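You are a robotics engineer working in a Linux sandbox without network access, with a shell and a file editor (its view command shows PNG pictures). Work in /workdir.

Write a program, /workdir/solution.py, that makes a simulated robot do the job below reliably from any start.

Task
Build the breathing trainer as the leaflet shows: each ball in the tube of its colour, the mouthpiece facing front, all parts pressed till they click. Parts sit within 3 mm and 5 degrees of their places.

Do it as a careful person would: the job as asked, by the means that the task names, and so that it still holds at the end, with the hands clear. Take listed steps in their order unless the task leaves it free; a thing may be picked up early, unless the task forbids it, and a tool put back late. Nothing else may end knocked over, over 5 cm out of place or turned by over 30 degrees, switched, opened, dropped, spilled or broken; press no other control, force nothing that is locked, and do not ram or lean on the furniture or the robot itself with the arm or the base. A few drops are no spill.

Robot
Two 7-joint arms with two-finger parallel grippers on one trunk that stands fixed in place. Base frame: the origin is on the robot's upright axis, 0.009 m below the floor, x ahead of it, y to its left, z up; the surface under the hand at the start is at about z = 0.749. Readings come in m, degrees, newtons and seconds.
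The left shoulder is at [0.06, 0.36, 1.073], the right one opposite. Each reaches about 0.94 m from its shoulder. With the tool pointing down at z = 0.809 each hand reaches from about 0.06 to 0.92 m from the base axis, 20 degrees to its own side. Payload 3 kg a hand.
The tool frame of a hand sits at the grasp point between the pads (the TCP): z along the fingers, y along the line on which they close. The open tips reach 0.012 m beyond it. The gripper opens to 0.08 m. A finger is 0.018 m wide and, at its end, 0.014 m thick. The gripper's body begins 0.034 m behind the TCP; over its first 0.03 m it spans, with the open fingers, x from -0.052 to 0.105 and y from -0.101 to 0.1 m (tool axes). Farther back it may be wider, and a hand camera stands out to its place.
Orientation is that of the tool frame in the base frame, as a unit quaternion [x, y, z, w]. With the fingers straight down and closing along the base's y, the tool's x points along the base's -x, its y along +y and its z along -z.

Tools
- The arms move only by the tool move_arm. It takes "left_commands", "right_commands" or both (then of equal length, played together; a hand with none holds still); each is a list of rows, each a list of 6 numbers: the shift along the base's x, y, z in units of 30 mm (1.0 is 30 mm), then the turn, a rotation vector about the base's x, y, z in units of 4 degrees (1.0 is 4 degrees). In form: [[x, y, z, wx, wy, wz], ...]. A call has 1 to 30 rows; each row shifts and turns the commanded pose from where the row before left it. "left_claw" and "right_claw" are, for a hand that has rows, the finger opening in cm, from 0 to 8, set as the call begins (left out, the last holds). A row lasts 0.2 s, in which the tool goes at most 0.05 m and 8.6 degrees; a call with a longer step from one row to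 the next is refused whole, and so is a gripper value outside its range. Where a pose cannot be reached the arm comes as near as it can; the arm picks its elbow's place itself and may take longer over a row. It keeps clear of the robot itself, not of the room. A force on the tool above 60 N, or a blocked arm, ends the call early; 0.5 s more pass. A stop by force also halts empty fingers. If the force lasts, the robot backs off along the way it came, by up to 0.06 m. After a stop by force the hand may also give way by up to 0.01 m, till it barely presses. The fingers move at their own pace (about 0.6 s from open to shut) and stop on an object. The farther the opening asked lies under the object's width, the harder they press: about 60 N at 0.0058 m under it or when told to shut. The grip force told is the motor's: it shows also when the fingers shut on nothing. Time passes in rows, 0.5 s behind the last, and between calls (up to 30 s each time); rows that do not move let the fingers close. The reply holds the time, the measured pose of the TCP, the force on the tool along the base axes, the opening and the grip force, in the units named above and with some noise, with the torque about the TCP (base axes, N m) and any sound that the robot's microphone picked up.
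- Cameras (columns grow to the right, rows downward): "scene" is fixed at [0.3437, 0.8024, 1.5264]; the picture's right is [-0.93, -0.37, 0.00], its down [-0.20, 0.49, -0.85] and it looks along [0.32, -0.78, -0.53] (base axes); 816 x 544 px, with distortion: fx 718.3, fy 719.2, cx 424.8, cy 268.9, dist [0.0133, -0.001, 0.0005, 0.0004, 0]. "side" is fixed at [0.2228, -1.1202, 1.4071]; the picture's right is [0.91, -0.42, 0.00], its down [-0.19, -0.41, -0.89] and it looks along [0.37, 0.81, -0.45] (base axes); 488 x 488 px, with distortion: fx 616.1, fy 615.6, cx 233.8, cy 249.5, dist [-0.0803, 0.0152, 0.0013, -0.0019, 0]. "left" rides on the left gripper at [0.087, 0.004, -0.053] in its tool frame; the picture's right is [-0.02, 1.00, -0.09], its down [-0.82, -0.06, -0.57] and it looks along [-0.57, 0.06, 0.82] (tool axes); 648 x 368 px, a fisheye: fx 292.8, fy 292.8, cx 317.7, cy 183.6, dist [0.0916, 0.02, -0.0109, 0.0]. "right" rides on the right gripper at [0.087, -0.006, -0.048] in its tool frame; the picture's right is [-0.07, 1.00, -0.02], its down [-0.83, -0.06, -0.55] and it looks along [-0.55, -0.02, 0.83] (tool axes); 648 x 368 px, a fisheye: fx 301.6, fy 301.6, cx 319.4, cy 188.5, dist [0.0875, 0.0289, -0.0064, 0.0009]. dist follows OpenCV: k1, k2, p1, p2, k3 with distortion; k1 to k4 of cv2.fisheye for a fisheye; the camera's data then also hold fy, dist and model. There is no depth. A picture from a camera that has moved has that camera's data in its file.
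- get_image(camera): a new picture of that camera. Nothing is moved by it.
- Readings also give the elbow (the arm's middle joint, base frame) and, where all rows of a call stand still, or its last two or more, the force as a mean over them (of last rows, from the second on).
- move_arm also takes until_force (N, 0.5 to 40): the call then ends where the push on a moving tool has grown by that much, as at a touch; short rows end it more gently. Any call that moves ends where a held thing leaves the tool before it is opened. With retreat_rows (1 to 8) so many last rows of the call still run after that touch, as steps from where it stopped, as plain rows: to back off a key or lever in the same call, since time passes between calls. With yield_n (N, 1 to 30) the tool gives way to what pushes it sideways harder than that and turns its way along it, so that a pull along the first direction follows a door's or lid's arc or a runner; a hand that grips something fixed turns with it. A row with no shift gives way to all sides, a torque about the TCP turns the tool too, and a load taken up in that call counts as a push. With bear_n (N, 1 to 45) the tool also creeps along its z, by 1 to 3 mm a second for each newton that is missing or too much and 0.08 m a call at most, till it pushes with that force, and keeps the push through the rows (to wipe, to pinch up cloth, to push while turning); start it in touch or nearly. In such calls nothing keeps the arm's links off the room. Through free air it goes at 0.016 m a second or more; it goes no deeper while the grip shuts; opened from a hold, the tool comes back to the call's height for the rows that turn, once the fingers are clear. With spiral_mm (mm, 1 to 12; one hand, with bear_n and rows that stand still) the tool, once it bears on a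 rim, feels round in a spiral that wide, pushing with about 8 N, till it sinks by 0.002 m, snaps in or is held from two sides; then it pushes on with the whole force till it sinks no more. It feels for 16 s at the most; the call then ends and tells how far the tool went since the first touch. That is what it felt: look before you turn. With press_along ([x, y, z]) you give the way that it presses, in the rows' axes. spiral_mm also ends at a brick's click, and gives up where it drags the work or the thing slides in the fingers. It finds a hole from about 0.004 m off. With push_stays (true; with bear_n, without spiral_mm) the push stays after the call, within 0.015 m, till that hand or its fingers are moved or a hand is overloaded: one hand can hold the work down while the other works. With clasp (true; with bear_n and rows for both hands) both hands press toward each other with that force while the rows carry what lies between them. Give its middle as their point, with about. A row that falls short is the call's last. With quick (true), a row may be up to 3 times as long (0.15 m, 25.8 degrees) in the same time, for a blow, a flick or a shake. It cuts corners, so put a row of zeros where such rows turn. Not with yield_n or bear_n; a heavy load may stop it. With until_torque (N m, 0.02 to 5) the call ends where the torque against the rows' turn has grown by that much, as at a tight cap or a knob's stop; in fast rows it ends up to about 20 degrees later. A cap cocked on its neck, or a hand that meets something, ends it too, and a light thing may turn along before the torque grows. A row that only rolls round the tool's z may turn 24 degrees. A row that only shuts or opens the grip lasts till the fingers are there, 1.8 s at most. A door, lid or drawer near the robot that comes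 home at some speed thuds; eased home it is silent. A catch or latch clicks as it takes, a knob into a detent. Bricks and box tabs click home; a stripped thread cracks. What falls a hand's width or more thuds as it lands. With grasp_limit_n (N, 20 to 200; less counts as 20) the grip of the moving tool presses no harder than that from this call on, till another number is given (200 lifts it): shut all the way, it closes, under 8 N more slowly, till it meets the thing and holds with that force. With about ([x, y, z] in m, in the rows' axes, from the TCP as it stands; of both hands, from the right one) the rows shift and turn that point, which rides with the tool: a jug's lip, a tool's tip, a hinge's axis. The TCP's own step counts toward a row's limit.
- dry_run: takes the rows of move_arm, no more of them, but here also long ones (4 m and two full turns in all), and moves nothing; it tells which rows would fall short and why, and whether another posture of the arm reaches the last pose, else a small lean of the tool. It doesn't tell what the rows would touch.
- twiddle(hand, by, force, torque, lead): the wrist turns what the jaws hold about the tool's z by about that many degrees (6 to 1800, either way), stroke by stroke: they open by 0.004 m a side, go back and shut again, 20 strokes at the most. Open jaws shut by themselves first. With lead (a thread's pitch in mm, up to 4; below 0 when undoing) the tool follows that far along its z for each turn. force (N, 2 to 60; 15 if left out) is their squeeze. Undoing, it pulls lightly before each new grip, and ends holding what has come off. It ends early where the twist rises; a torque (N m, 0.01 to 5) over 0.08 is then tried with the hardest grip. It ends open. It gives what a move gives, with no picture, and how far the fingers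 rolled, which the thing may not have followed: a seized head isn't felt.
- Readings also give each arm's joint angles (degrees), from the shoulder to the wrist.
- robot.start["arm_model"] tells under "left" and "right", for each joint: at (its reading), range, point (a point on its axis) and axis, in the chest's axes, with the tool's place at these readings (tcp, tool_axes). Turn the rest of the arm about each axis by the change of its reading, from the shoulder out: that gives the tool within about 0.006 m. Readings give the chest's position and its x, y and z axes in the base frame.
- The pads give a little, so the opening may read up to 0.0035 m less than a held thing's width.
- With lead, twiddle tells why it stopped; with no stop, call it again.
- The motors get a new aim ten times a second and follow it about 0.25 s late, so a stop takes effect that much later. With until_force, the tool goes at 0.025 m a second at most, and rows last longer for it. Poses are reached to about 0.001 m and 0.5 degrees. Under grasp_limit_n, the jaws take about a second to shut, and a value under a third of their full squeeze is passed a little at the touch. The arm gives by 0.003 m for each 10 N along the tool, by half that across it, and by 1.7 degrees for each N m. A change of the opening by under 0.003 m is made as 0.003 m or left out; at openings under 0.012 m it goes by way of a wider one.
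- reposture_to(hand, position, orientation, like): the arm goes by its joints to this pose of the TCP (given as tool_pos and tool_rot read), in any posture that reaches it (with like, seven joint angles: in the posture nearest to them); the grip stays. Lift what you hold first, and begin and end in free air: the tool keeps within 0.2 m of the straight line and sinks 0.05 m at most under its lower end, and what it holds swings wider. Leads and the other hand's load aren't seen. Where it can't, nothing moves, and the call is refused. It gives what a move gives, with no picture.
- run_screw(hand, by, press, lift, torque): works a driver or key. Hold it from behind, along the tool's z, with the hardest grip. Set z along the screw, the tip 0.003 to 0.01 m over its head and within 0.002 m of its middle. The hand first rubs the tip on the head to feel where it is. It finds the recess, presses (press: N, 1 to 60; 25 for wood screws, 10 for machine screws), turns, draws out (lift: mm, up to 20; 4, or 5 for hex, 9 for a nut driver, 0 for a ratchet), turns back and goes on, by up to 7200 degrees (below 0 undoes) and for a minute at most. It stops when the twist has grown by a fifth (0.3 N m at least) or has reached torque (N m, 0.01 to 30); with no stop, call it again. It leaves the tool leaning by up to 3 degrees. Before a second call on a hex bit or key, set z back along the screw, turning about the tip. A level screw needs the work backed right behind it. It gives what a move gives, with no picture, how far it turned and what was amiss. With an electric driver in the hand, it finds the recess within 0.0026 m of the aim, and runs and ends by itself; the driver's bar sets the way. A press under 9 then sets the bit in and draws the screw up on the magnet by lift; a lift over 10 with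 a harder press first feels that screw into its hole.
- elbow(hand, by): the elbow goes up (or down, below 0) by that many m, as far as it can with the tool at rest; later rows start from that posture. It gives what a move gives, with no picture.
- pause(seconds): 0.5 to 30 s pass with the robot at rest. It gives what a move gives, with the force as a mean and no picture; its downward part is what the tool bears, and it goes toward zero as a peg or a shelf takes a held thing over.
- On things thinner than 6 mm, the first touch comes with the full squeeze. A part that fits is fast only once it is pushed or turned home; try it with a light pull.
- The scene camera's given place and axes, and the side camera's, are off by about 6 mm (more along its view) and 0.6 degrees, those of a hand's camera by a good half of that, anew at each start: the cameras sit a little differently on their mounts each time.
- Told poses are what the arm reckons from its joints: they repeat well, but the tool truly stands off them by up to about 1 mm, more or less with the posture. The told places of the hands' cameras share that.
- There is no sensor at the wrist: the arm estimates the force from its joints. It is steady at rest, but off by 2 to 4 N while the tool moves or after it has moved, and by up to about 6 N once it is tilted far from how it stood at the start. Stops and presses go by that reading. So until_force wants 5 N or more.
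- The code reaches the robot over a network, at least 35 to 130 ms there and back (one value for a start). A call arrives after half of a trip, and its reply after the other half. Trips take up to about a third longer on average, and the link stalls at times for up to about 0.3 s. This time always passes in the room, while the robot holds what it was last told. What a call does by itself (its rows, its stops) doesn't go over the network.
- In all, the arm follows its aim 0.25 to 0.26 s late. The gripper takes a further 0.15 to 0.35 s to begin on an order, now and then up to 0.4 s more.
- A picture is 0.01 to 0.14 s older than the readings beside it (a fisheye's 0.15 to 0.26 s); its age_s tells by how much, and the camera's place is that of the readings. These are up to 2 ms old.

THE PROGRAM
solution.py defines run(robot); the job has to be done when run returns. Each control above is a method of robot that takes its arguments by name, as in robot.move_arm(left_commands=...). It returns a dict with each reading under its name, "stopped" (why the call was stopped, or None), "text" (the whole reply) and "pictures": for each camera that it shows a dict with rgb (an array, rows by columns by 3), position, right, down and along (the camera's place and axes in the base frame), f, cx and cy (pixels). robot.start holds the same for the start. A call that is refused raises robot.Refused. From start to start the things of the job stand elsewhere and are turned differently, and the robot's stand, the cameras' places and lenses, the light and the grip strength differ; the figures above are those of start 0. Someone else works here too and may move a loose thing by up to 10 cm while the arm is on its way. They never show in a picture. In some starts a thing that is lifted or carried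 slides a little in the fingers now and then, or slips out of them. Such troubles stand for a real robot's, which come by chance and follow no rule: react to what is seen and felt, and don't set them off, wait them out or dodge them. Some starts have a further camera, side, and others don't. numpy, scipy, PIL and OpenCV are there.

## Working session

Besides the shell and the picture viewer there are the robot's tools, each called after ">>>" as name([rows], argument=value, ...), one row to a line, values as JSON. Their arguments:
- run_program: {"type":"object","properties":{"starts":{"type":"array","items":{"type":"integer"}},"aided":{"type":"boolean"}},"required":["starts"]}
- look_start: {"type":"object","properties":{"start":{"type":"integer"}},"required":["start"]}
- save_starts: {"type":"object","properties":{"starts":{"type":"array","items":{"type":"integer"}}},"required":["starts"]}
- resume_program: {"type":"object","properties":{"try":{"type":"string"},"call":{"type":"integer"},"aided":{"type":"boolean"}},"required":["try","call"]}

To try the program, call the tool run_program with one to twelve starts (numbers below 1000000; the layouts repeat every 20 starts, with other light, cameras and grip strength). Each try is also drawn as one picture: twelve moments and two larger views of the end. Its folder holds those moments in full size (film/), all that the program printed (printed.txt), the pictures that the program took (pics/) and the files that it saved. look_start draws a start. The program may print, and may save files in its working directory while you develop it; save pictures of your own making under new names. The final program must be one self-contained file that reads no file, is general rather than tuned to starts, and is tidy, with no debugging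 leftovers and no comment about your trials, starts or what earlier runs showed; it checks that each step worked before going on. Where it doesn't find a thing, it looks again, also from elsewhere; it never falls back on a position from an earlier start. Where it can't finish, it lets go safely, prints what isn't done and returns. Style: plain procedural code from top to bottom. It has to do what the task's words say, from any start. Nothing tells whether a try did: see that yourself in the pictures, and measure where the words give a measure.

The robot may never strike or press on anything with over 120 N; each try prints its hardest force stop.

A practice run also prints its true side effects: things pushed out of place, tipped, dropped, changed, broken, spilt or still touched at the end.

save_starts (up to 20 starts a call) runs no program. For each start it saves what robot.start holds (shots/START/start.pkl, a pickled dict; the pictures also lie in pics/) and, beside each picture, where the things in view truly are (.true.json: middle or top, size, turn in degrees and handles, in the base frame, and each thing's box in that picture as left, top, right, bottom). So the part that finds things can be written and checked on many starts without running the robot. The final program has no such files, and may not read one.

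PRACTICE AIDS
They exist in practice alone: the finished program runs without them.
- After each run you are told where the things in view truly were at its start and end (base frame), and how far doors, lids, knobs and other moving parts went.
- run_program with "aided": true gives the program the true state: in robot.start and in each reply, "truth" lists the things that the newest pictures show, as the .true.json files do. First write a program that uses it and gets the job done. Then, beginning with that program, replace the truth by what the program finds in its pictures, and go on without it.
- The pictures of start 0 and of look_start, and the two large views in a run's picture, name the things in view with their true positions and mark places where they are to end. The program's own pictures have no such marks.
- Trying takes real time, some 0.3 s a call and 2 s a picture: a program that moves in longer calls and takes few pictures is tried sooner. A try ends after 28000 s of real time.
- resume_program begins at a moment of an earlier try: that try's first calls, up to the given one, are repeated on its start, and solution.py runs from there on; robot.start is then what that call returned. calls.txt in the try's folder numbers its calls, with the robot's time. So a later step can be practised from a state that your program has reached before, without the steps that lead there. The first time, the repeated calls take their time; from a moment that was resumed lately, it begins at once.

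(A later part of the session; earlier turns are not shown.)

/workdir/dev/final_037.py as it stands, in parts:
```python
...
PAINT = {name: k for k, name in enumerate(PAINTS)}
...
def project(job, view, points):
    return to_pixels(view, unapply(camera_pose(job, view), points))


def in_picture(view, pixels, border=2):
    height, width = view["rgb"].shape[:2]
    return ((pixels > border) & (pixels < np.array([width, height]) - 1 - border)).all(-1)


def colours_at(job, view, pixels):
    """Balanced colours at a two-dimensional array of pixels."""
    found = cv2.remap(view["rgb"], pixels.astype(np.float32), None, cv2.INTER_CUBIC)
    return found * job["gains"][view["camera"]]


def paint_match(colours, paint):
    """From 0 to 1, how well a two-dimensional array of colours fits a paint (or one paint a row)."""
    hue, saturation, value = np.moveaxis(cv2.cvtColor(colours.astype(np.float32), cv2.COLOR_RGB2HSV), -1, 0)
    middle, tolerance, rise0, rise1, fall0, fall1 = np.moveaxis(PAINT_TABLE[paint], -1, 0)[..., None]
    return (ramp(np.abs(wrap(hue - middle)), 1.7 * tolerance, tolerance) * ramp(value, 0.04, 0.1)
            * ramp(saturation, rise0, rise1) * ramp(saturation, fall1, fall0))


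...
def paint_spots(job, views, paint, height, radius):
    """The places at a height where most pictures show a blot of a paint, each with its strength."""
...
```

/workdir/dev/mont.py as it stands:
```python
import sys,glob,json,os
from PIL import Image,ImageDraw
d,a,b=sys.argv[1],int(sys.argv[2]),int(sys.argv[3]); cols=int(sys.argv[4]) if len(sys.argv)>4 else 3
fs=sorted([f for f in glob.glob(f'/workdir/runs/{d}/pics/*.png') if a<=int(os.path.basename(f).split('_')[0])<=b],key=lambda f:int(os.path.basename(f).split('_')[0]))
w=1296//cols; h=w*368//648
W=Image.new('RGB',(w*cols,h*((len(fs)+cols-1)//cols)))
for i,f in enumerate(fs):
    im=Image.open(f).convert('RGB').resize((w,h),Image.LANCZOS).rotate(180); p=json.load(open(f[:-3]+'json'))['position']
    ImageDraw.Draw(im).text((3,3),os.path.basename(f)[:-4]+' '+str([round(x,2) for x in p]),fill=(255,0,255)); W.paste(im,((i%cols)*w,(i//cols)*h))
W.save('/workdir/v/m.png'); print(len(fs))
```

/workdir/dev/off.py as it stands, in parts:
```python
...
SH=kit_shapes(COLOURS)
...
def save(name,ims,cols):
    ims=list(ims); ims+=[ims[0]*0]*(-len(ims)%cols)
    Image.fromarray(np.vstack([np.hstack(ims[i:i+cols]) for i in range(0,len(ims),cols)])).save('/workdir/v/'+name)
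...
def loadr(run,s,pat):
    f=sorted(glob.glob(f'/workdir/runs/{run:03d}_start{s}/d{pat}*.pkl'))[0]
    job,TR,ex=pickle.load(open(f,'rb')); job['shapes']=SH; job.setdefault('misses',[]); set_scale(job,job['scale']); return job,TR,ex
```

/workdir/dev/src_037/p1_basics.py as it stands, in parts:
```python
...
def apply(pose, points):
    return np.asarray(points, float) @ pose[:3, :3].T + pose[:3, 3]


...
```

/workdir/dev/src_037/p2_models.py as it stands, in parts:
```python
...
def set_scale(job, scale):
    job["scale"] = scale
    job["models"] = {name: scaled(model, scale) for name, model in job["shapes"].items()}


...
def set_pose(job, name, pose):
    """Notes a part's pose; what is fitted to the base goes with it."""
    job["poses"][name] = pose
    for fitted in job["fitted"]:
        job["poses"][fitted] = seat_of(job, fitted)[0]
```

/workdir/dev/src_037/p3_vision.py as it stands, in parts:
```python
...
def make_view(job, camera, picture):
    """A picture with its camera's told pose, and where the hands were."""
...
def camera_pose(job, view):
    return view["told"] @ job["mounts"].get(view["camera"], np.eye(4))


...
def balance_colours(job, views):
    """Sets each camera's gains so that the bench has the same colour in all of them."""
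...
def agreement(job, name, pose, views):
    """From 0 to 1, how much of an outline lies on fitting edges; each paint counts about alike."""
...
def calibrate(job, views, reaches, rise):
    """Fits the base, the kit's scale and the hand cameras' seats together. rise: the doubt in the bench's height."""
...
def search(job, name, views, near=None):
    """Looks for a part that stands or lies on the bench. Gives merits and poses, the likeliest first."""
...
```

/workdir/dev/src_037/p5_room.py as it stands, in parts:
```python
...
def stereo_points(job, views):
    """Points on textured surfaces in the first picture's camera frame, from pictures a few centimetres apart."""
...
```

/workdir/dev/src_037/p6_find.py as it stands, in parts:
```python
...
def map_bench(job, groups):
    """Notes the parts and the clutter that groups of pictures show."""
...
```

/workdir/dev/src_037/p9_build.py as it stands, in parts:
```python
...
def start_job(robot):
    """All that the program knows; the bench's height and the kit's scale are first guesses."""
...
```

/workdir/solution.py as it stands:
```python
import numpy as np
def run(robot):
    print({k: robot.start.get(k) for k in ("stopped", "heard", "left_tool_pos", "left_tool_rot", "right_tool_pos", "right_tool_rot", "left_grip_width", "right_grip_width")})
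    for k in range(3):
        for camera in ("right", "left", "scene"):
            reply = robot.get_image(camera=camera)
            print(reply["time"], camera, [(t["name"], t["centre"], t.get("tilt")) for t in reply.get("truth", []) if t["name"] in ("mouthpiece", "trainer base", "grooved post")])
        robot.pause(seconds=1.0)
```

```bash
cd /workdir && cp dev/final_037.py solution.py; cat > dev/ptime.py <<'EOF'
import glob,os,sys
d='/workdir/runs/'+sys.argv[1]; a,b=float(sys.argv[2]),float(sys.argv[3])
pics=sorted((int(os.path.basename(f).split('_')[0]),os.path.basename(f)[:-4]) for f in glob.glob(d+'/pics/*.png') if not os.path.basename(f).startswith('000'))
k=0; out=[]
for l in open(d+'/calls.txt'):
    w=l.split()
    if not w or not w[0].isdigit(): continue
    s=f'{w[0]}@{float(w[1]):.0f}:{w[3][0]}'
    if 'get_image' in l: s=f'{w[0]}@{float(w[1]):.0f}:[{pics[k][1]}]'; k+=1
    if a<=float(w[1])<=b and (len(sys.argv)>4 or 'get_image' in l): out.append(s)
print(' '.join(out))
EOF
python3 dev/ptime.py 039_start57 330 440 all;  python3 dev/ptime.py 039_start54 380 640
```

```text
226@330:p 227@332:m 228@332:d 229@335:m 230@336:m 231@337:m 232@338:p 233@338:[264_right] 234@338:d 235@345:m 236@346:m 237@347:p 238@347:[269_right] 239@350:d 240@351:m 241@352:m 242@354:p 243@354:[275_right] 244@354:d 245@360:m 246@361:m 247@362:p 248@362:[280_right] 249@365:d 250@371:m 251@372:m 252@372:d 253@379:m 254@379:m 255@381:p 256@381:[289_left] 257@381:d 258@386:m 259@387:m 260@389:p 261@389:[294_left] 262@394:m 263@394:d 264@397:m 265@398:m 266@399:p 267@400:[301_left] 268@401:m 269@403:m 270@405:p 271@406:m 272@406:d 273@412:m 274@413:m 275@414:d 276@420:m 277@421:m 278@422:m 279@423:p 280@423:[315_right] 281@423:d 282@430:m 283@430:m 284@432:p 285@432:[320_right] 286@434:d
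256@381:[289_right] 266@400:[300_right] 271@407:[306_right] 282@431:[318_left] 289@440:[325_left] 294@450:[330_left] 304@467:[341_left] 309@474:[346_left] 314@485:[352_left] 319@491:[357_left] 325@502:[363_left] 332@511:[371_left] 341@530:[380_left] 343@531:[382_right] 360@565:[401_right] 379@587:[420_right] 384@592:[425_right] 396@615:[438_left] 401@622:[443_left] 407@631:[450_left]
```

```bash
cd /workdir && python3 dev/mont.py 039_start57 289 350; cp v/m.png v/m57.png; python3 dev/mont.py 039_start54 289 352
```

```text
9
9
```

View /workdir/v/m57.png

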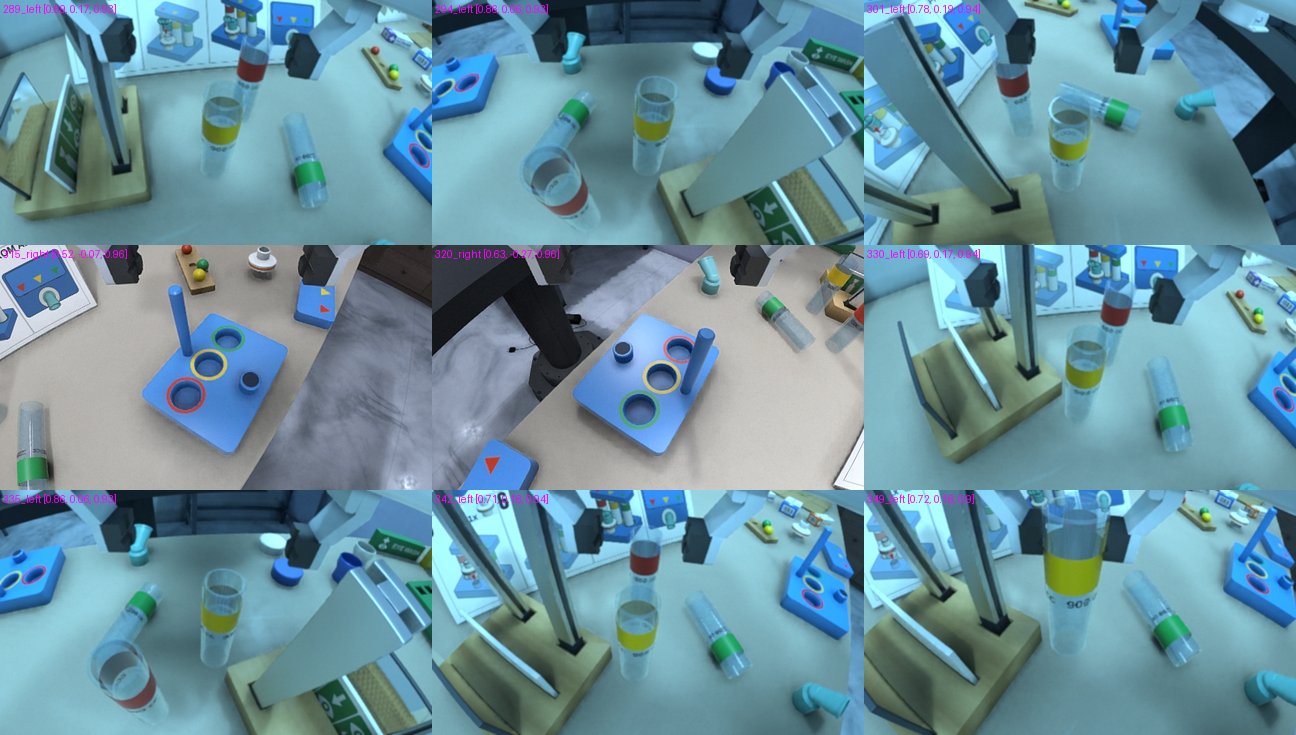

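View /workdir/v/m.png

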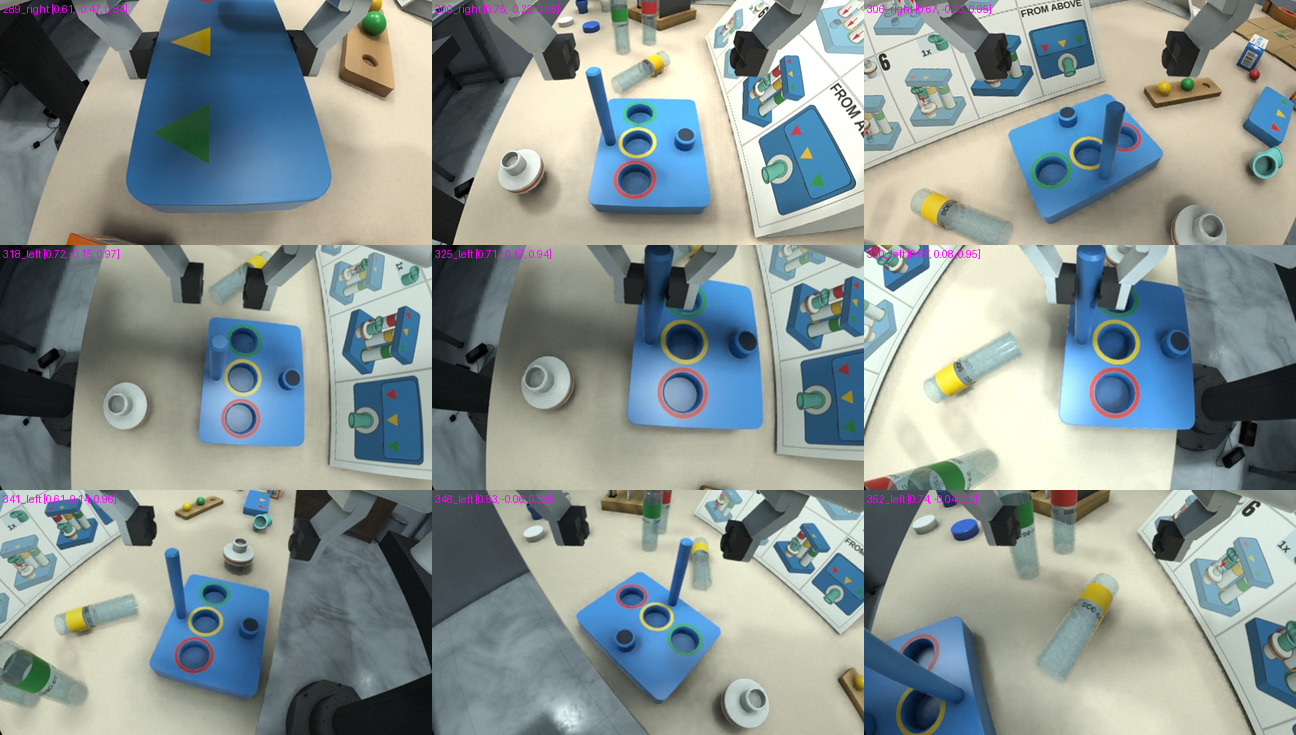

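```bash
cd /workdir && python3 dev/mont.py 039_start54 371 425; python3 dev/ptime.py 039_start54 530 590 all
cat >> dev/off.py <<'EOF'
def unaided(d):
    """job and a picture loader from a try's saved pictures"""
    fs=sorted(glob.glob(f'/workdir/runs/{d}/pics/*.json'),key=lambda f:int(os.path.basename(f).split('_')[0]))
    fs=[f for f in fs if 'true' not in f]
    start=pickle.load(open(sorted(glob.glob('/workdir/shots/*/start.pkl'))[0],'rb'))
    class R: pass
    r=R(); r.start=start; job=start_job(r)
    def load(f):
        n,c=os.path.basename(f)[:-5].split('_')[:2]
        p=json.load(open(f)); p['rgb']=np.array(Image.open(f[:-4]+'png').convert('RGB')); v=make_view(job,c,p)
        v['hands']={c:(v['told']@np.linalg.inv(job['lenses'][c]),.08)} if c in HANDS else {}; v['n']=int(n); return v
    return job,[f for f in fs if not os.path.basename(f).startswith('000')],load
def resurvey(d):
    c=f'/workdir/v/sv_{d}.pkl'
    if os.path.exists(c):
        job,groups,close=pickle.load(open(c,'rb')); job['shapes']=SH; set_scale(job,job['scale']); return job,groups,close
    job,fs,load=unaided(d); V=[load(f) for f in fs[:34]]; views=V[:24:3]; groups=[V[k:k+3] for k in range(0,24,3)]
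    balance_colours(job,views); job['poses']={'base':search(job,'base',views)[0][1]}
    calibrate(job,views,(8,8,6,4,3),.02); close=V[24:34]
    job['poses']={'base':search(job,'base',close[-5:])[0][1]}; calibrate(job,close,(12,10,7,4,3,2,2),.02)
    base=job['poses']['base']; map_bench(job,groups); set_pose(job,'base',base)
    pickle.dump(({k:v for k,v in job.items() if k not in('robot','shapes','models')},groups,close),open(c,'wb')); return job,groups,close
EOF
cat > /tmp/a.py <<'EOF'
exec(open('/workdir/dev/off.py').read())
job,groups,close=resurvey('039_start57')
C=job['clutter']; print(job['bench'])
m=np.linalg.norm(C[:,:2]-[.819,.23],axis=1)<.025; print(C[m,2].max())
clouds=[apply(camera_pose(job,g[0]),stereo_points(job,g)) for g in groups[:4]]
for P in clouds:
    m=np.linalg.norm(P[:,:2]-[.819,.23],axis=1)<.025; print(np.sort(P[m,2])[::-1][:25])
save('m2.png',[np.rot90(g[0]['rgb'],2) for g in groups[:4]],2)
EOF
python3 /tmp/a.py
```

```text
6
342@531:p 343@531:[382_right] 344@534:m 345@535:m 346@537:m 347@538:p 348@539:m 349@540:p 350@542:m 351@542:d 352@548:m 353@550:m 354@551:m 355@551:d 356@558:m 357@562:m 358@564:m 359@565:p 360@565:[401_right] 361@567:m 362@568:m 363@570:m 364@571:m 365@572:m 366@573:m 367@574:m 368@574:m 369@575:m 370@577:m 371@578:m 372@579:p 373@581:m 374@581:d 375@583:m 376@584:m 377@586:m 378@587:p 379@587:[420_right] 380@587:d 381@590:m
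0.7313179985659822
0.87117561823003
[]
[0.878 0.874 0.874 0.86  0.858 0.857 0.855 0.854 0.853 0.851 0.849 0.848 0.847 0.843 0.84  0.826 0.816 0.81  0.81  0.805 0.801 0.798 0.797 0.794 0.793]
[0.865 0.831 0.809 0.802 0.8   0.799 0.799 0.798 0.795 0.794 0.794 0.793 0.792 0.792 0.791 0.791 0.79  0.79  0.79  0.79  0.789 0.789 0.789 0.788 0.787]
[0.909 0.905 0.903 0.9   0.9   0.898 0.886 0.885 0.882 0.881 0.879 0.875 0.874 0.871 0.869 0.866 0.862 0.86  0.859 0.857 0.857 0.854 0.852 0.851 0.85 ]
```

View /workdir/v/m.png

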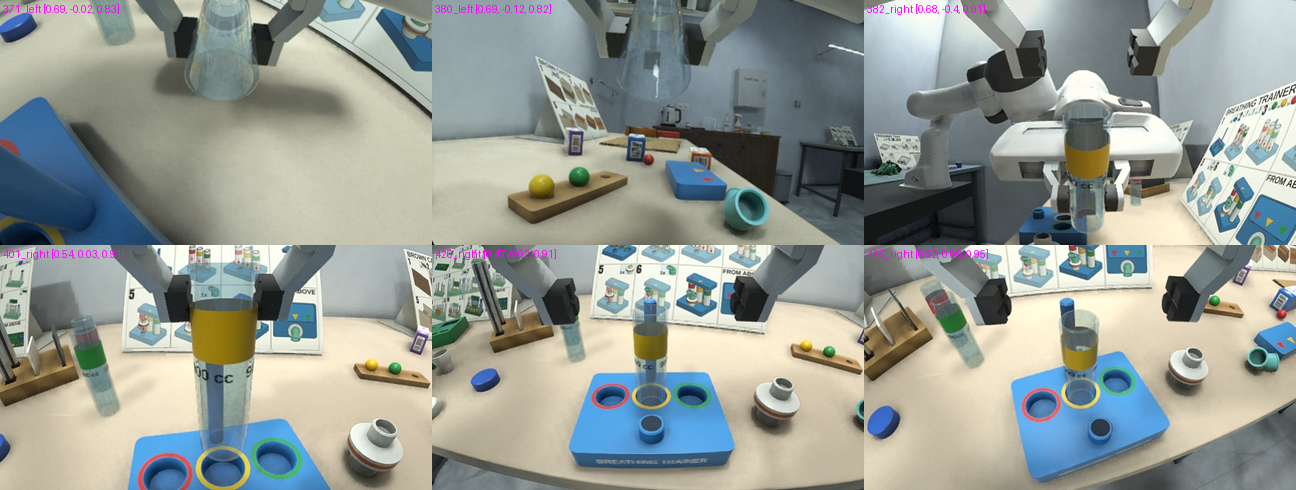

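View /workdir/v/m2.png

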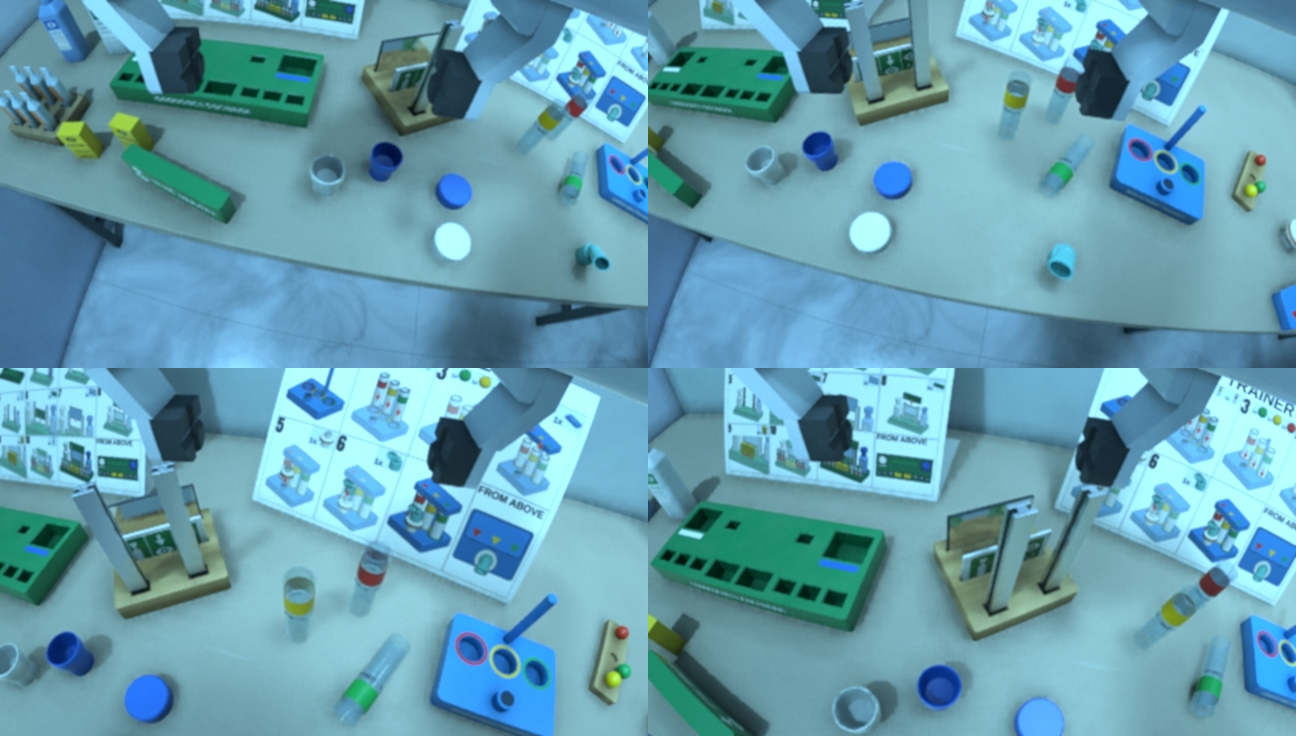

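```bash
cd /workdir && python3 dev/ptime.py 039_start54 600 800; python3 dev/mont.py 039_start54 438 560 4; ls shots | tr '\n' ' '
```

```text
396@615:[438_left] 401@622:[443_left] 407@631:[450_left] 414@640:[457_left] 420@652:[463_left] 443@679:[487_left] 448@684:[492_left] 453@690:[497_left] 458@696:[502_left] 463@703:[508_left] 468@709:[513_left] 473@720:[518_left] 478@725:[523_left] 498@752:[544_left] 503@758:[549_left] 508@765:[554_left] 513@771:[559_left] 519@782:[566_left] 526@791:[573_left]
17
0 1 10 11 12 13 14 15 16 17 18 19 2 3 4 5 6 7 8 9 
```

View /workdir/v/m.png

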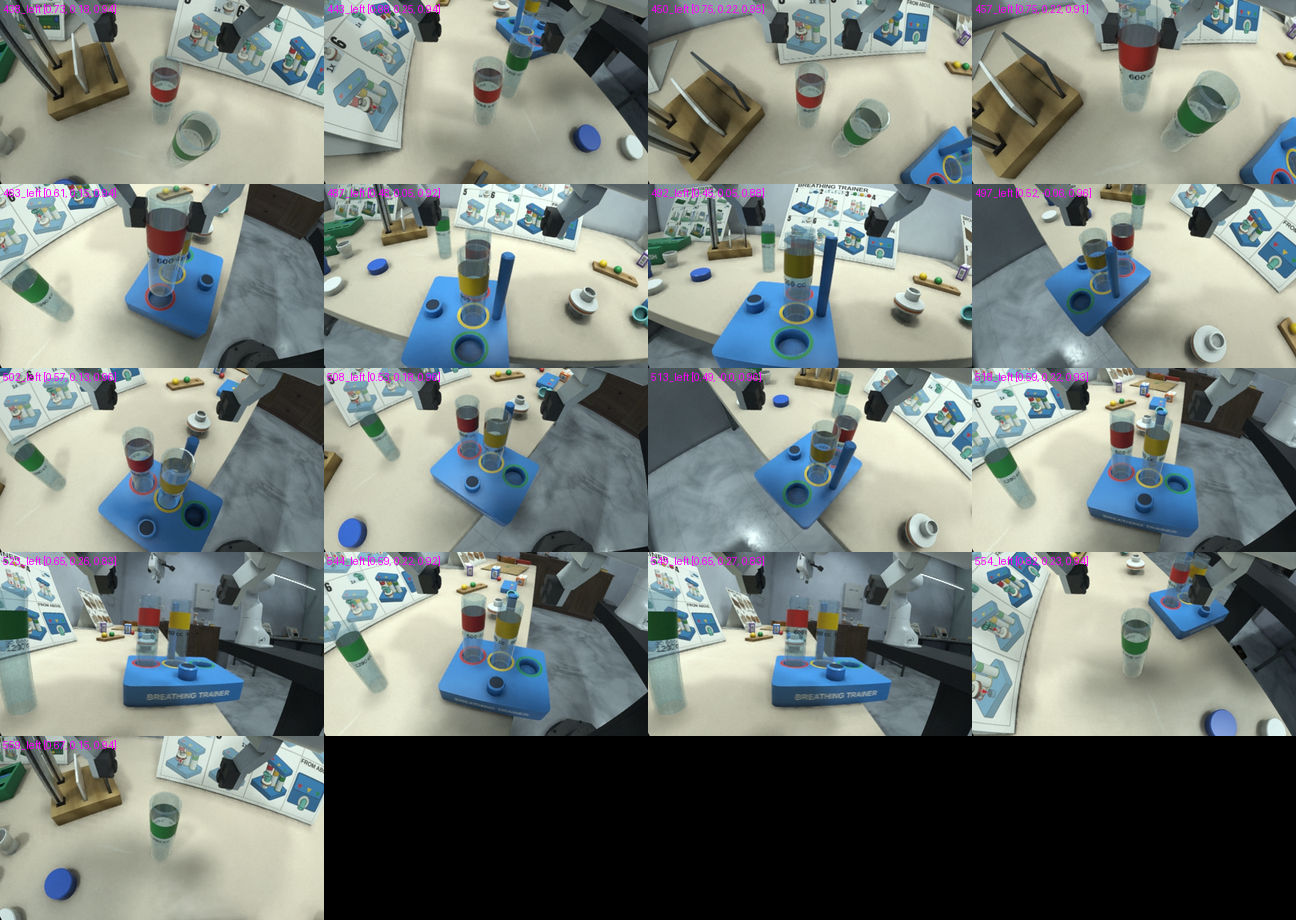

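```bash
cd /workdir && python3 dev/ptime.py 039_start54 650 685 all; cat > dev/probe.py <<'EOF'
def run(robot):
    print({k: robot.start.get(k) for k in ("stopped", "heard", "left_tool_pos", "left_tool_rot", "left_joint angles", "left_ft_force", "left_grip_width")})
    reply = robot.get_image(camera="scene")
    print([(t["name"], t["centre"], t.get("yaw")) for t in reply.get("truth", []) if t["name"] in ("trainer base",)])
EOF
cp dev/probe.py solution.py
```

```text
418@651:m 419@652:p 420@652:[463_left] 421@654:m 422@655:m 423@658:m 424@658:m 425@659:m 426@660:m 427@660:m 428@661:m 429@662:m 430@663:m 431@664:m 432@664:m 433@665:m 434@667:m 435@668:m 436@669:p 437@671:m 438@671:d 439@675:m 440@676:m 441@678:m 442@679:p 443@679:[487_left] 444@679:d 445@682:m 446@683:m 447@684:p 448@684:[492_left] 449@685:d
```

>>> resume_program(try="039_start54", call=437, aided=true)

```text
start 54: the program ran to its end; ended at 671 s after 1 calls; force stops 0; side effects: bt base hangs over the edge; picture: runs/042_start54/film.png
truly, at the start (base frame, m): trainer base middle [0.773, -0.114, 0.796], turned 78.0 degrees; red ball middle [0.673, -0.499, 0.745], turned 111.0 degrees; yellow ball middle [0.771, -0.28, 0.754], turned 125.0 degrees; green ball middle [0.751, -0.322, 0.754], turned -133.0 degrees; red banded tube middle [0.826, 0.171, 0.791], turned -93.0 degrees; yellow banded tube middle [0.789, 0.042, 0.75], turned -145.0 degrees; green banded tube middle [0.765, 0.144, 0.791], turned -102.0 degrees; trainer top middle [0.62, 0.029, 0.744], turned 142.0 degrees; breath filter middle [0.623, -0.127, 0.76], turned -85.0 degrees; mouthpiece middle [0.591, -0.283, 0.748], turned 152.0 degrees; blue dust cap middle [0.695, 0.285, 0.742], turned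 -123.0 degrees; grooved post middle [0.836, 0.342, 0.826], turned -150.0 degrees; white dust cap middle [0.62, 0.352, 0.742], turned -85.0 degrees; small mirror middle [0.916, 0.278, 0.783], turned -150.0 degrees; picture plate middle [0.892, 0.319, 0.775], turned -150.0 degrees; white eye cup middle [0.738, 0.422, 0.754], turned -128.0 degrees
truly, at the end (base frame, m): trainer base middle [0.587, 0.071, 0.796], turned -180.0 degrees; red ball middle [0.673, -0.499, 0.745], turned 111.0 degrees; yellow ball middle [0.771, -0.28, 0.754], turned 125.0 degrees; green ball middle [0.751, -0.322, 0.754], turned -133.0 degrees; red banded tube middle [0.633, 0.056, 0.803], turned -148.0 degrees; yellow banded tube middle [0.587, 0.056, 0.801], turned -100.0 degrees; green banded tube middle [0.765, 0.144, 0.791], turned -102.0 degrees; trainer top middle [0.612, -0.4, 0.744], turned -90.0 degrees; breath filter middle [0.623, -0.127, 0.76], turned -85.0 degrees; mouthpiece middle [0.591, -0.283, 0.748], turned 152.0 degrees; blue dust cap middle [0.695, 0.285, 0.742], turned -123.0 degrees; burn gel box middle [0.562, -0.532, 0.751], turned -101.0 degrees; white dust cap middle [0.62, 0.352, 0.742], turned -85.0 degrees; cold pack box middle [0.703, -0.578, 0.76], turned -87.0 degrees; grooved post middle [0.836, 0.342, 0.826], turned -150.0 degrees; brown carton left bottom flap middle [0.609, -0.762, 0.742], turned to 0.0 degrees (shut 90.0, open 0.0)
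truly, parts that move: brown carton left bottom flap turns from 90 (shut) to 0 (open) degrees: 0 at the start, 0 to 0 on the way, 0 at the end; brown carton front bottom flap turns from 90 (shut) to 0 (open) degrees: 0 at the start, 0 to 0 on the way, 0 at the end; brown carton left wall turns from 90 (shut) to 0 (open) degrees: 2 at the start, 2 to 2 on the way, 2 at the end
{'stopped': None, 'heard': None, 'left_tool_pos': [0.6394, 0.0638, 0.9015], 'left_tool_rot': [0.576, 0.818, 0.0, -0.001], 'left_joint angles': [-4.3, 34.6, 35.4, 102.9, -25.3, 50.6, -27.6], 'left_ft_force': [-0.6, 0.2, 0.6], 'left_grip_width': 0.0372}
[('trainer base', [0.587, 0.071, 0.796], -180.0)]
```

>>> resume_program(try="039_start54", call=431, aided=true)

```text
start 54: the program ran to its end; ended at 664 s after 1 calls; force stops 0; side effects: bt tube red is still touched; bt tube yellow is still touched; bt base hangs over the edge; picture: runs/043_start54/film.png
truly, at the start (base frame, m): trainer base middle [0.773, -0.114, 0.796], turned 78.0 degrees; red ball middle [0.673, -0.499, 0.745], turned 111.0 degrees; yellow ball middle [0.771, -0.28, 0.754], turned 125.0 degrees; green ball middle [0.751, -0.322, 0.754], turned -133.0 degrees; red banded tube middle [0.826, 0.171, 0.791], turned -93.0 degrees; yellow banded tube middle [0.789, 0.042, 0.75], turned -145.0 degrees; green banded tube middle [0.765, 0.144, 0.791], turned -102.0 degrees; trainer top middle [0.62, 0.029, 0.744], turned 142.0 degrees; breath filter middle [0.623, -0.127, 0.76], turned -85.0 degrees; mouthpiece middle [0.591, -0.283, 0.748], turned 152.0 degrees; blue dust cap middle [0.695, 0.285, 0.742], turned -123.0 degrees; grooved post middle [0.836, 0.342, 0.826], turned -150.0 degrees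; white dust cap middle [0.62, 0.352, 0.742], turned -85.0 degrees; small mirror middle [0.916, 0.278, 0.783], turned -150.0 degrees; picture plate middle [0.892, 0.319, 0.775], turned -150.0 degrees; white eye cup middle [0.738, 0.422, 0.754], turned -128.0 degrees
truly, at the end (base frame, m): trainer base middle [0.592, 0.073, 0.796], turned -179.0 degrees; red ball middle [0.673, -0.499, 0.745], turned 111.0 degrees; yellow ball middle [0.771, -0.28, 0.754], turned 125.0 degrees; green ball middle [0.751, -0.322, 0.754], turned -133.0 degrees; red banded tube middle [0.638, 0.061, 0.808], turned -145.0 degrees; yellow banded tube middle [0.593, 0.058, 0.801], turned -100.0 degrees; green banded tube middle [0.765, 0.144, 0.791], turned -102.0 degrees; trainer top middle [0.612, -0.4, 0.744], turned -90.0 degrees; breath filter middle [0.623, -0.127, 0.76], turned -85.0 degrees; mouthpiece middle [0.591, -0.283, 0.748], turned 152.0 degrees; blue dust cap middle [0.695, 0.285, 0.742], turned -123.0 degrees; white dust cap middle [0.62, 0.352, 0.742], turned -85.0 degrees; burn gel box middle [0.562, -0.532, 0.751], turned -101.0 degrees; cold pack box middle [0.703, -0.578, 0.76], turned -87.0 degrees; grooved post middle [0.836, 0.342, 0.826], turned -150.0 degrees; small mirror middle [0.916, 0.278, 0.783], turned -150.0 degrees
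truly, parts that move: brown carton left bottom flap turns from 90 (shut) to 0 (open) degrees: 0 at the start, 0 to 0 on the way, 0 at the end; brown carton front bottom flap turns from 90 (shut) to 0 (open) degrees: 0 at the start, 0 to 0 on the way, 0 at the end; brown carton left wall turns from 90 (shut) to 0 (open) degrees: 2 at the start, 2 to 2 on the way, 2 at the end
{'stopped': None, 'heard': None, 'left_tool_pos': [0.6385, 0.0634, 0.8521], 'left_tool_rot': [0.575, 0.818, 0.001, -0.001], 'left_joint angles': [-2.6, 39.5, 32.9, 102.8, -28.8, 46.4, -25.4], 'left_ft_force': [-0.4, 1.6, 29.9], 'left_grip_width': 0.0301}
[('trainer base', [0.592, 0.073, 0.796], -179.0)]
```

>>> resume_program(try="039_start54", call=423, aided=true)

```text
start 54: the program ran to its end; ended at 658 s after 1 calls; force stops 0; side effects: bt tube red is still touched; bt tube yellow is still touched; bt base hangs over the edge; picture: runs/044_start54/film.png
truly, at the start (base frame, m): trainer base middle [0.773, -0.114, 0.796], turned 78.0 degrees; red ball middle [0.673, -0.499, 0.745], turned 111.0 degrees; yellow ball middle [0.771, -0.28, 0.754], turned 125.0 degrees; green ball middle [0.751, -0.322, 0.754], turned -133.0 degrees; red banded tube middle [0.826, 0.171, 0.791], turned -93.0 degrees; yellow banded tube middle [0.789, 0.042, 0.75], turned -145.0 degrees; green banded tube middle [0.765, 0.144, 0.791], turned -102.0 degrees; trainer top middle [0.62, 0.029, 0.744], turned 142.0 degrees; breath filter middle [0.623, -0.127, 0.76], turned -85.0 degrees; mouthpiece middle [0.591, -0.283, 0.748], turned 152.0 degrees; blue dust cap middle [0.695, 0.285, 0.742], turned -123.0 degrees; grooved post middle [0.836, 0.342, 0.826], turned -150.0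 degrees; white dust cap middle [0.62, 0.352, 0.742], turned -85.0 degrees; small mirror middle [0.916, 0.278, 0.783], turned -150.0 degrees; picture plate middle [0.892, 0.319, 0.775], turned -150.0 degrees; white eye cup middle [0.738, 0.422, 0.754], turned -128.0 degrees
truly, at the end (base frame, m): trainer base middle [0.592, 0.073, 0.796], turned -179.0 degrees; red ball middle [0.673, -0.499, 0.745], turned 111.0 degrees; yellow ball middle [0.771, -0.28, 0.754], turned 125.0 degrees; green ball middle [0.751, -0.322, 0.754], turned -133.0 degrees; red banded tube middle [0.638, 0.061, 0.809], turned -145.0 degrees; yellow banded tube middle [0.592, 0.058, 0.801], turned -100.0 degrees; green banded tube middle [0.765, 0.144, 0.791], turned -102.0 degrees; trainer top middle [0.612, -0.4, 0.744], turned -90.0 degrees; breath filter middle [0.623, -0.127, 0.76], turned -85.0 degrees; mouthpiece middle [0.591, -0.283, 0.748], turned 152.0 degrees; blue dust cap middle [0.695, 0.285, 0.742], turned -123.0 degrees; white dust cap middle [0.62, 0.352, 0.742], turned -85.0 degrees; burn gel box middle [0.562, -0.532, 0.751], turned -101.0 degrees; cold pack box middle [0.703, -0.578, 0.76], turned -87.0 degrees; grooved post middle [0.836, 0.342, 0.826], turned -150.0 degrees; small mirror middle [0.916, 0.278, 0.783], turned -150.0 degrees
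truly, parts that move: brown carton left bottom flap turns from 90 (shut) to 0 (open) degrees: 0 at the start, 0 to 0 on the way, 0 at the end; brown carton front bottom flap turns from 90 (shut) to 0 (open) degrees: 0 at the start, 0 to 0 on the way, 0 at the end; brown carton left wall turns from 90 (shut) to 0 (open) degrees: 2 at the start, 2 to 2 on the way, 2 at the end
{'stopped': "stopped in row 10 (left hand): the force on the tool changed by as much as was asked; the commanded pose now lies on the row's line, as far along as the tool got", 'heard': None, 'left_tool_pos': [0.6382, 0.0635, 0.8524], 'left_tool_rot': [0.575, 0.818, 0.002, -0.001], 'left_joint angles': [-2.7, 39.4, 33.1, 103.1, -28.9, 46.3, -25.3], 'left_ft_force': [0.4, -0.7, 2.6], 'left_grip_width': 0.0301}
[('trainer base', [0.592, 0.073, 0.796], -179.0)]
```

```bash
cd /workdir && cp dev/final_037.py solution.py; cat > /tmp/a.py <<'EOF'
exec(open('/workdir/dev/off.py').read())
ims=[]
job,TR,(n,r)=loadr(40,49,'0394_inspect'); print(TR['yellow banded tube'],job['fitted'])
ims+=[cv2.resize(np.rot90(v['rgb'],2).copy(),(432,245)) for v in r[2][:3]]
job,groups,close=resurvey('040_start59')
print(job['gains'],list(job['poses']),job['poses'].get('mouthpiece',np.eye(4))[:3,3])
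V=[g[0] for g in groups]
ims+=[cv2.resize(np.rot90(v['rgb'],2).copy(),(432,245)) for v in (V[1],V[4],V[7])]
P=np.array([.664,-.28,.752])
for v in V:
    px=project(job,v,P)
    if in_picture(v,px):
        c=colours_at(job,v,px[None,None]+np.array([[[0,0],[2,0],[0,2],[-2,0]]]))
        print(v['camera'],cv2.cvtColor(c.astype(np.float32),cv2.COLOR_RGB2HSV)[0].mean(0),paint_match(c,PAINT['teal']))
print([(round(s,3),p[:2]) for s,p in paint_spots(job,V,'teal',.752,.02)[:8]])
print([(round(s,3),p[:3,3]) for s,p in search(job,'mouthpiece',V)[:4]])
save('m.png',ims,3)
EOF
python3 /tmp/a.py; grep survey runs/040_start59/trace.txt
```

```text
{'name': 'yellow banded tube', 'centre': [0.636, -0.035, 0.82], 'size': [0.027, 0.027, 0.099], 'yaw': -11.0, 'tilt': 0, 'foot_top_z': [0.77, 0.869], 'n': 394} []
{'left': array([0.004, 0.003, 0.004], dtype=float32), 'right': array([0.004, 0.003, 0.004], dtype=float32)} ['base', 'top', 'red tube', 'yellow tube', 'green tube', 'mouthpiece', 'filter', 'red ball', 'yellow ball', 'green ball'] [0.544 0.585 0.749]
left [189.673   0.373   0.659] [[0.479 0.395 0.669 0.431]]
left [189.629   0.418   0.623] [[0.635 0.415 0.435 0.505]]
right [185.858   0.444   0.505] [[0.873 0.534 0.639 1.   ]]
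right [184.852   0.383   0.695] [[0.958 0.788 0.921 1.   ]]
right [185.086   0.419   0.574] [[0.909 0.888 0.973 0.842]]
right [185.858   0.376   0.677] [[0.919 0.782 0.701 0.934]]
[(0.268, array([ 0.656, -0.288])), (0.24, array([0.548, 0.548])), (0.237, array([0.92 , 0.616])), (0.209, array([0.524, 0.628])), (0.182, array([0.716, 0.676])), (0.182, array([0.664, 0.604])), (0.113, array([0.736, 0.6  ])), (0.104, array([ 1.016, -0.248]))]
[(0.325, array([0.544, 0.585, 0.749])), (0.292, array([0.538, 0.572, 0.762])), (0.289, array([0.553, 0.527, 0.741])), (0.283, array([0.552, 0.539, 0.734]))]
 447 survey -> scale 1.015/1.021 ('red', 'yellow', 'green') err(-0.1 -0.0 0.2) tilt 0/0 yaw -39/-39 missing [] [99s]
```

View /workdir/v/m.png

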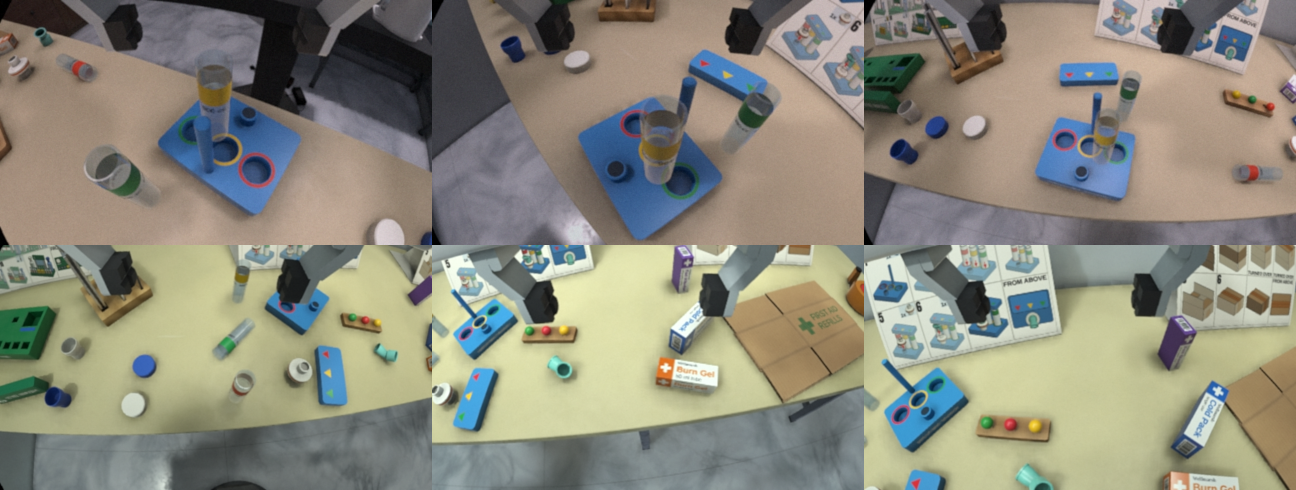

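```bash
cd /workdir && cat > /tmp/rs.py <<'EOF'
exec(open('/workdir/dev/off.py').read())
cv2.setNumThreads(1)
ds=sorted(os.path.basename(d) for r in('028','034','037','039') for d in glob.glob(f'/workdir/runs/{r}_start*'))
for d in ds[int(sys.argv[1])::2]:
    try:
        job,g,c=resurvey(d); print(d,round(job['scale'],3),round(job['bench'],4),round(min(agreement(job,'base',job['poses']['base'],[v]) for v in c),2),len(job['poses']),flush=True)
    except Exception as e: print(d,'ERR',e,flush=True)
EOF
export OMP_NUM_THREADS=1 OPENBLAS_NUM_THREADS=1; (python3 /tmp/rs.py 0 > /tmp/rs0.txt & python3 /tmp/rs.py 1 > /tmp/rs1.txt; wait); cat /tmp/rs0.txt /tmp/rs1.txt | sort | awk '{printf "%s | ", $0} NR%3==0 {print ""}'
```

```text
028_start20 1.036 0.7494 0.48 10 | 028_start23 1.023 0.7405 0.67 10 | 028_start27 0.945 0.7391 0.47 10 | 
028_start28 0.944 0.7334 0.59 10 | 028_start30 0.995 0.7374 0.46 10 | 028_start31 0.997 0.74 0.46 10 | 
028_start32 0.921 0.7416 0.55 10 | 028_start34 1.072 0.7344 0.61 10 | 028_start35 1.035 0.7354 0.57 10 | 
028_start36 1.051 0.7432 0.44 10 | 034_start21 1.055 0.748 0.49 10 | 034_start22 1.032 0.7409 0.55 10 | 
034_start24 1.084 0.7486 0.6 10 | 034_start25 0.991 0.7367 0.54 10 | 034_start26 1.021 0.7446 0.54 10 | 
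034_start29 0.934 0.7468 0.44 10 | 034_start33 1.022 0.7428 0.75 10 | 034_start37 1.021 0.733 0.54 10 | 
034_start38 0.967 0.7302 0.59 10 | 034_start39 1.023 0.7351 0.63 10 | 037_start40 1.051 0.743 0.03 9 | 
037_start41 1.056 0.7498 0.55 10 | 037_start42 1.034 0.7408 0.55 10 | 037_start43 1.023 0.7395 0.62 10 | 
037_start44 1.075 0.7469 0.61 10 | 037_start45 0.998 0.7354 0.68 10 | 037_start46 1.027 0.744 0.64 10 | 
037_start47 0.934 0.7413 0.44 10 | 037_start48 0.939 0.7337 0.64 10 | 037_start49 0.938 0.7467 0.41 10 | 
039_start50 0.983 0.7411 0.64 10 | 039_start51 1.0 0.7401 0.63 10 | 039_start52 0.923 0.7413 0.54 10 | 
039_start53 1.023 0.7414 0.53 10 | 039_start54 1.07 0.7361 0.65 10 | 039_start55 1.013 0.7369 0.5 10 | 
039_start56 1.061 0.7415 0.62 10 | 039_start57 1.032 0.7313 0.39 10 | 039_start58 0.962 0.7307 0.63 10 | 
039_start59 1.019 0.7338 0.39 10 | 
```

>>> save_starts(starts=[40,41,42,43,44,45,46,47,48,49,50,51,52,53,54,55,56,57,58,59])

```text
shots/40: start.pkl, pics/000_scene.true.json, pics/000_right.true.json, pics/000_left.true.json, pics/000_side.true.json
shots/41: start.pkl, pics/000_scene.true.json, pics/000_right.true.json, pics/000_left.true.json, pics/000_side.true.json
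shots/42: start.pkl, 
shots/43: start.pkl, pics/000_scene.true.json, pics/000_right.true.json, pics/000_left.true.json, pics/000_side.true.json
shots/44: start.pkl, pics/000_scene.true.json, pics/000_right.true.json, pics/000_left.true.json, pics/000_side.true.json
shots/45: start.pkl, pics/000_scene.true.json, pics/000_right.true.json, pics/000_left.true.json, pics/000_side.true.json
shots/46: start.pkl, pics/000_scene.true.json, pics/000_right.true.json, pics/000_left.true.json, pics/000_side.true.json
shots/47: start.pkl, pics/000_scene.true.json, pics/000_right.true.json, pics/000_left.true.json, pics/000_side.true.json
shots/48: start.pkl, pics/000_scene.true.json, pics/000_right.true.json, pics/000_left.true.json, pics/000_side.true.json
shots/49: start.pkl, pics/000_scene.true.json, pics/000_right.true.json, pics/000_left.true.json, pics/000_side.true.json
shots/50: start.pkl, pics/000_scene.true.json, pics/000_right.true.json, pics/000_left.true.json, pics/000_side.true.json
shots/51: start.pkl, pics/000_scene.true.json, pics/000_right.true.json, pics/000_left.true.json, pics/000_side.true.json
shots/52: start.pkl, pics/000_scene.true.json, pics/000_right.true.json, pics/000_left.true.json, pics/000_side.true.json
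shots/53: start.pkl, pics/000_scene.true.json, pics/000_right.true.json, pics/000_left.true.json, pics/000_side.true.json
shots/54: start.pkl, pics/000_scene.true.json, pics/000_right.true.json, pics/000_left.true.json, pics/000_side.true.json
shots/55: start.pkl, pics/000_scene.true.json, pics/000_right.true.json, pics/000_left.true.json, pics/000_side.true.json
shots/56: start.pkl, pics/000_scene.true.json, pics/000_right.true.json, pics/000_left.true.json, pics/000_side.true.json
shots/57: start.pkl, pics/000_scene.true.json, pics/000_right.true.json, pics/000_left.true.json, pics/000_side.true.json
shots/58: start.pkl, pics/000_scene.true.json, pics/000_right.true.json, pics/000_left.true.json, pics/000_side.true.json
shots/59: start.pkl, pics/000_scene.true.json, pics/000_right.true.json, pics/000_left.true.json, pics/000_side.true.json
```

>>> save_starts(starts=[20,21,22,23,24,25,26,27,28,29,30,31,32,33,34,35,36,37,38,39])

```text
shots/20: start.pkl, pics/000_scene.true.json, pics/000_right.true.json, pics/000_left.true.json, pics/000_side.true.json
shots/21: start.pkl, pics/000_scene.true.json, pics/000_right.true.json, pics/000_left.true.json, pics/000_side.true.json
shots/22: start.pkl, 
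shots/23: start.pkl, pics/000_scene.true.json, pics/000_right.true.json, pics/000_left.true.json, pics/000_side.true.json
shots/24: start.pkl, pics/000_scene.true.json, pics/000_right.true.json, pics/000_left.true.json, pics/000_side.true.json
shots/25: start.pkl, pics/000_scene.true.json, pics/000_right.true.json, pics/000_left.true.json, pics/000_side.true.json
shots/26: start.pkl, pics/000_scene.true.json, pics/000_right.true.json, pics/000_left.true.json, pics/000_side.true.json
shots/27: start.pkl, pics/000_scene.true.json, pics/000_right.true.json, pics/000_left.true.json, pics/000_side.true.json
shots/28: start.pkl, pics/000_scene.true.json, pics/000_right.true.json, pics/000_left.true.json, pics/000_side.true.json
shots/29: start.pkl, pics/000_scene.true.json, pics/000_right.true.json, pics/000_left.true.json, pics/000_side.true.json
shots/30: start.pkl, pics/000_scene.true.json, pics/000_right.true.json, pics/000_left.true.json, pics/000_side.true.json
shots/31: start.pkl, pics/000_scene.true.json, pics/000_right.true.json, pics/000_left.true.json, pics/000_side.true.json
shots/32: start.pkl, pics/000_scene.true.json, pics/000_right.true.json, pics/000_left.true.json, pics/000_side.true.json
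shots/33: start.pkl, pics/000_scene.true.json, pics/000_right.true.json, pics/000_left.true.json, pics/000_side.true.json
shots/34: start.pkl, pics/000_scene.true.json, pics/000_right.true.json, pics/000_left.true.json, pics/000_side.true.json
shots/35: start.pkl, pics/000_scene.true.json, pics/000_right.true.json, pics/000_left.true.json, pics/000_side.true.json
shots/36: start.pkl, pics/000_scene.true.json, pics/000_right.true.json, pics/000_left.true.json, pics/000_side.true.json
shots/37: start.pkl, pics/000_scene.true.json, pics/000_right.true.json, pics/000_left.true.json, pics/000_side.true.json
shots/38: start.pkl, pics/000_scene.true.json, pics/000_right.true.json, pics/000_left.true.json, pics/000_side.true.json
shots/39: start.pkl, pics/000_scene.true.json, pics/000_right.true.json, pics/000_left.true.json, pics/000_side.true.json
```

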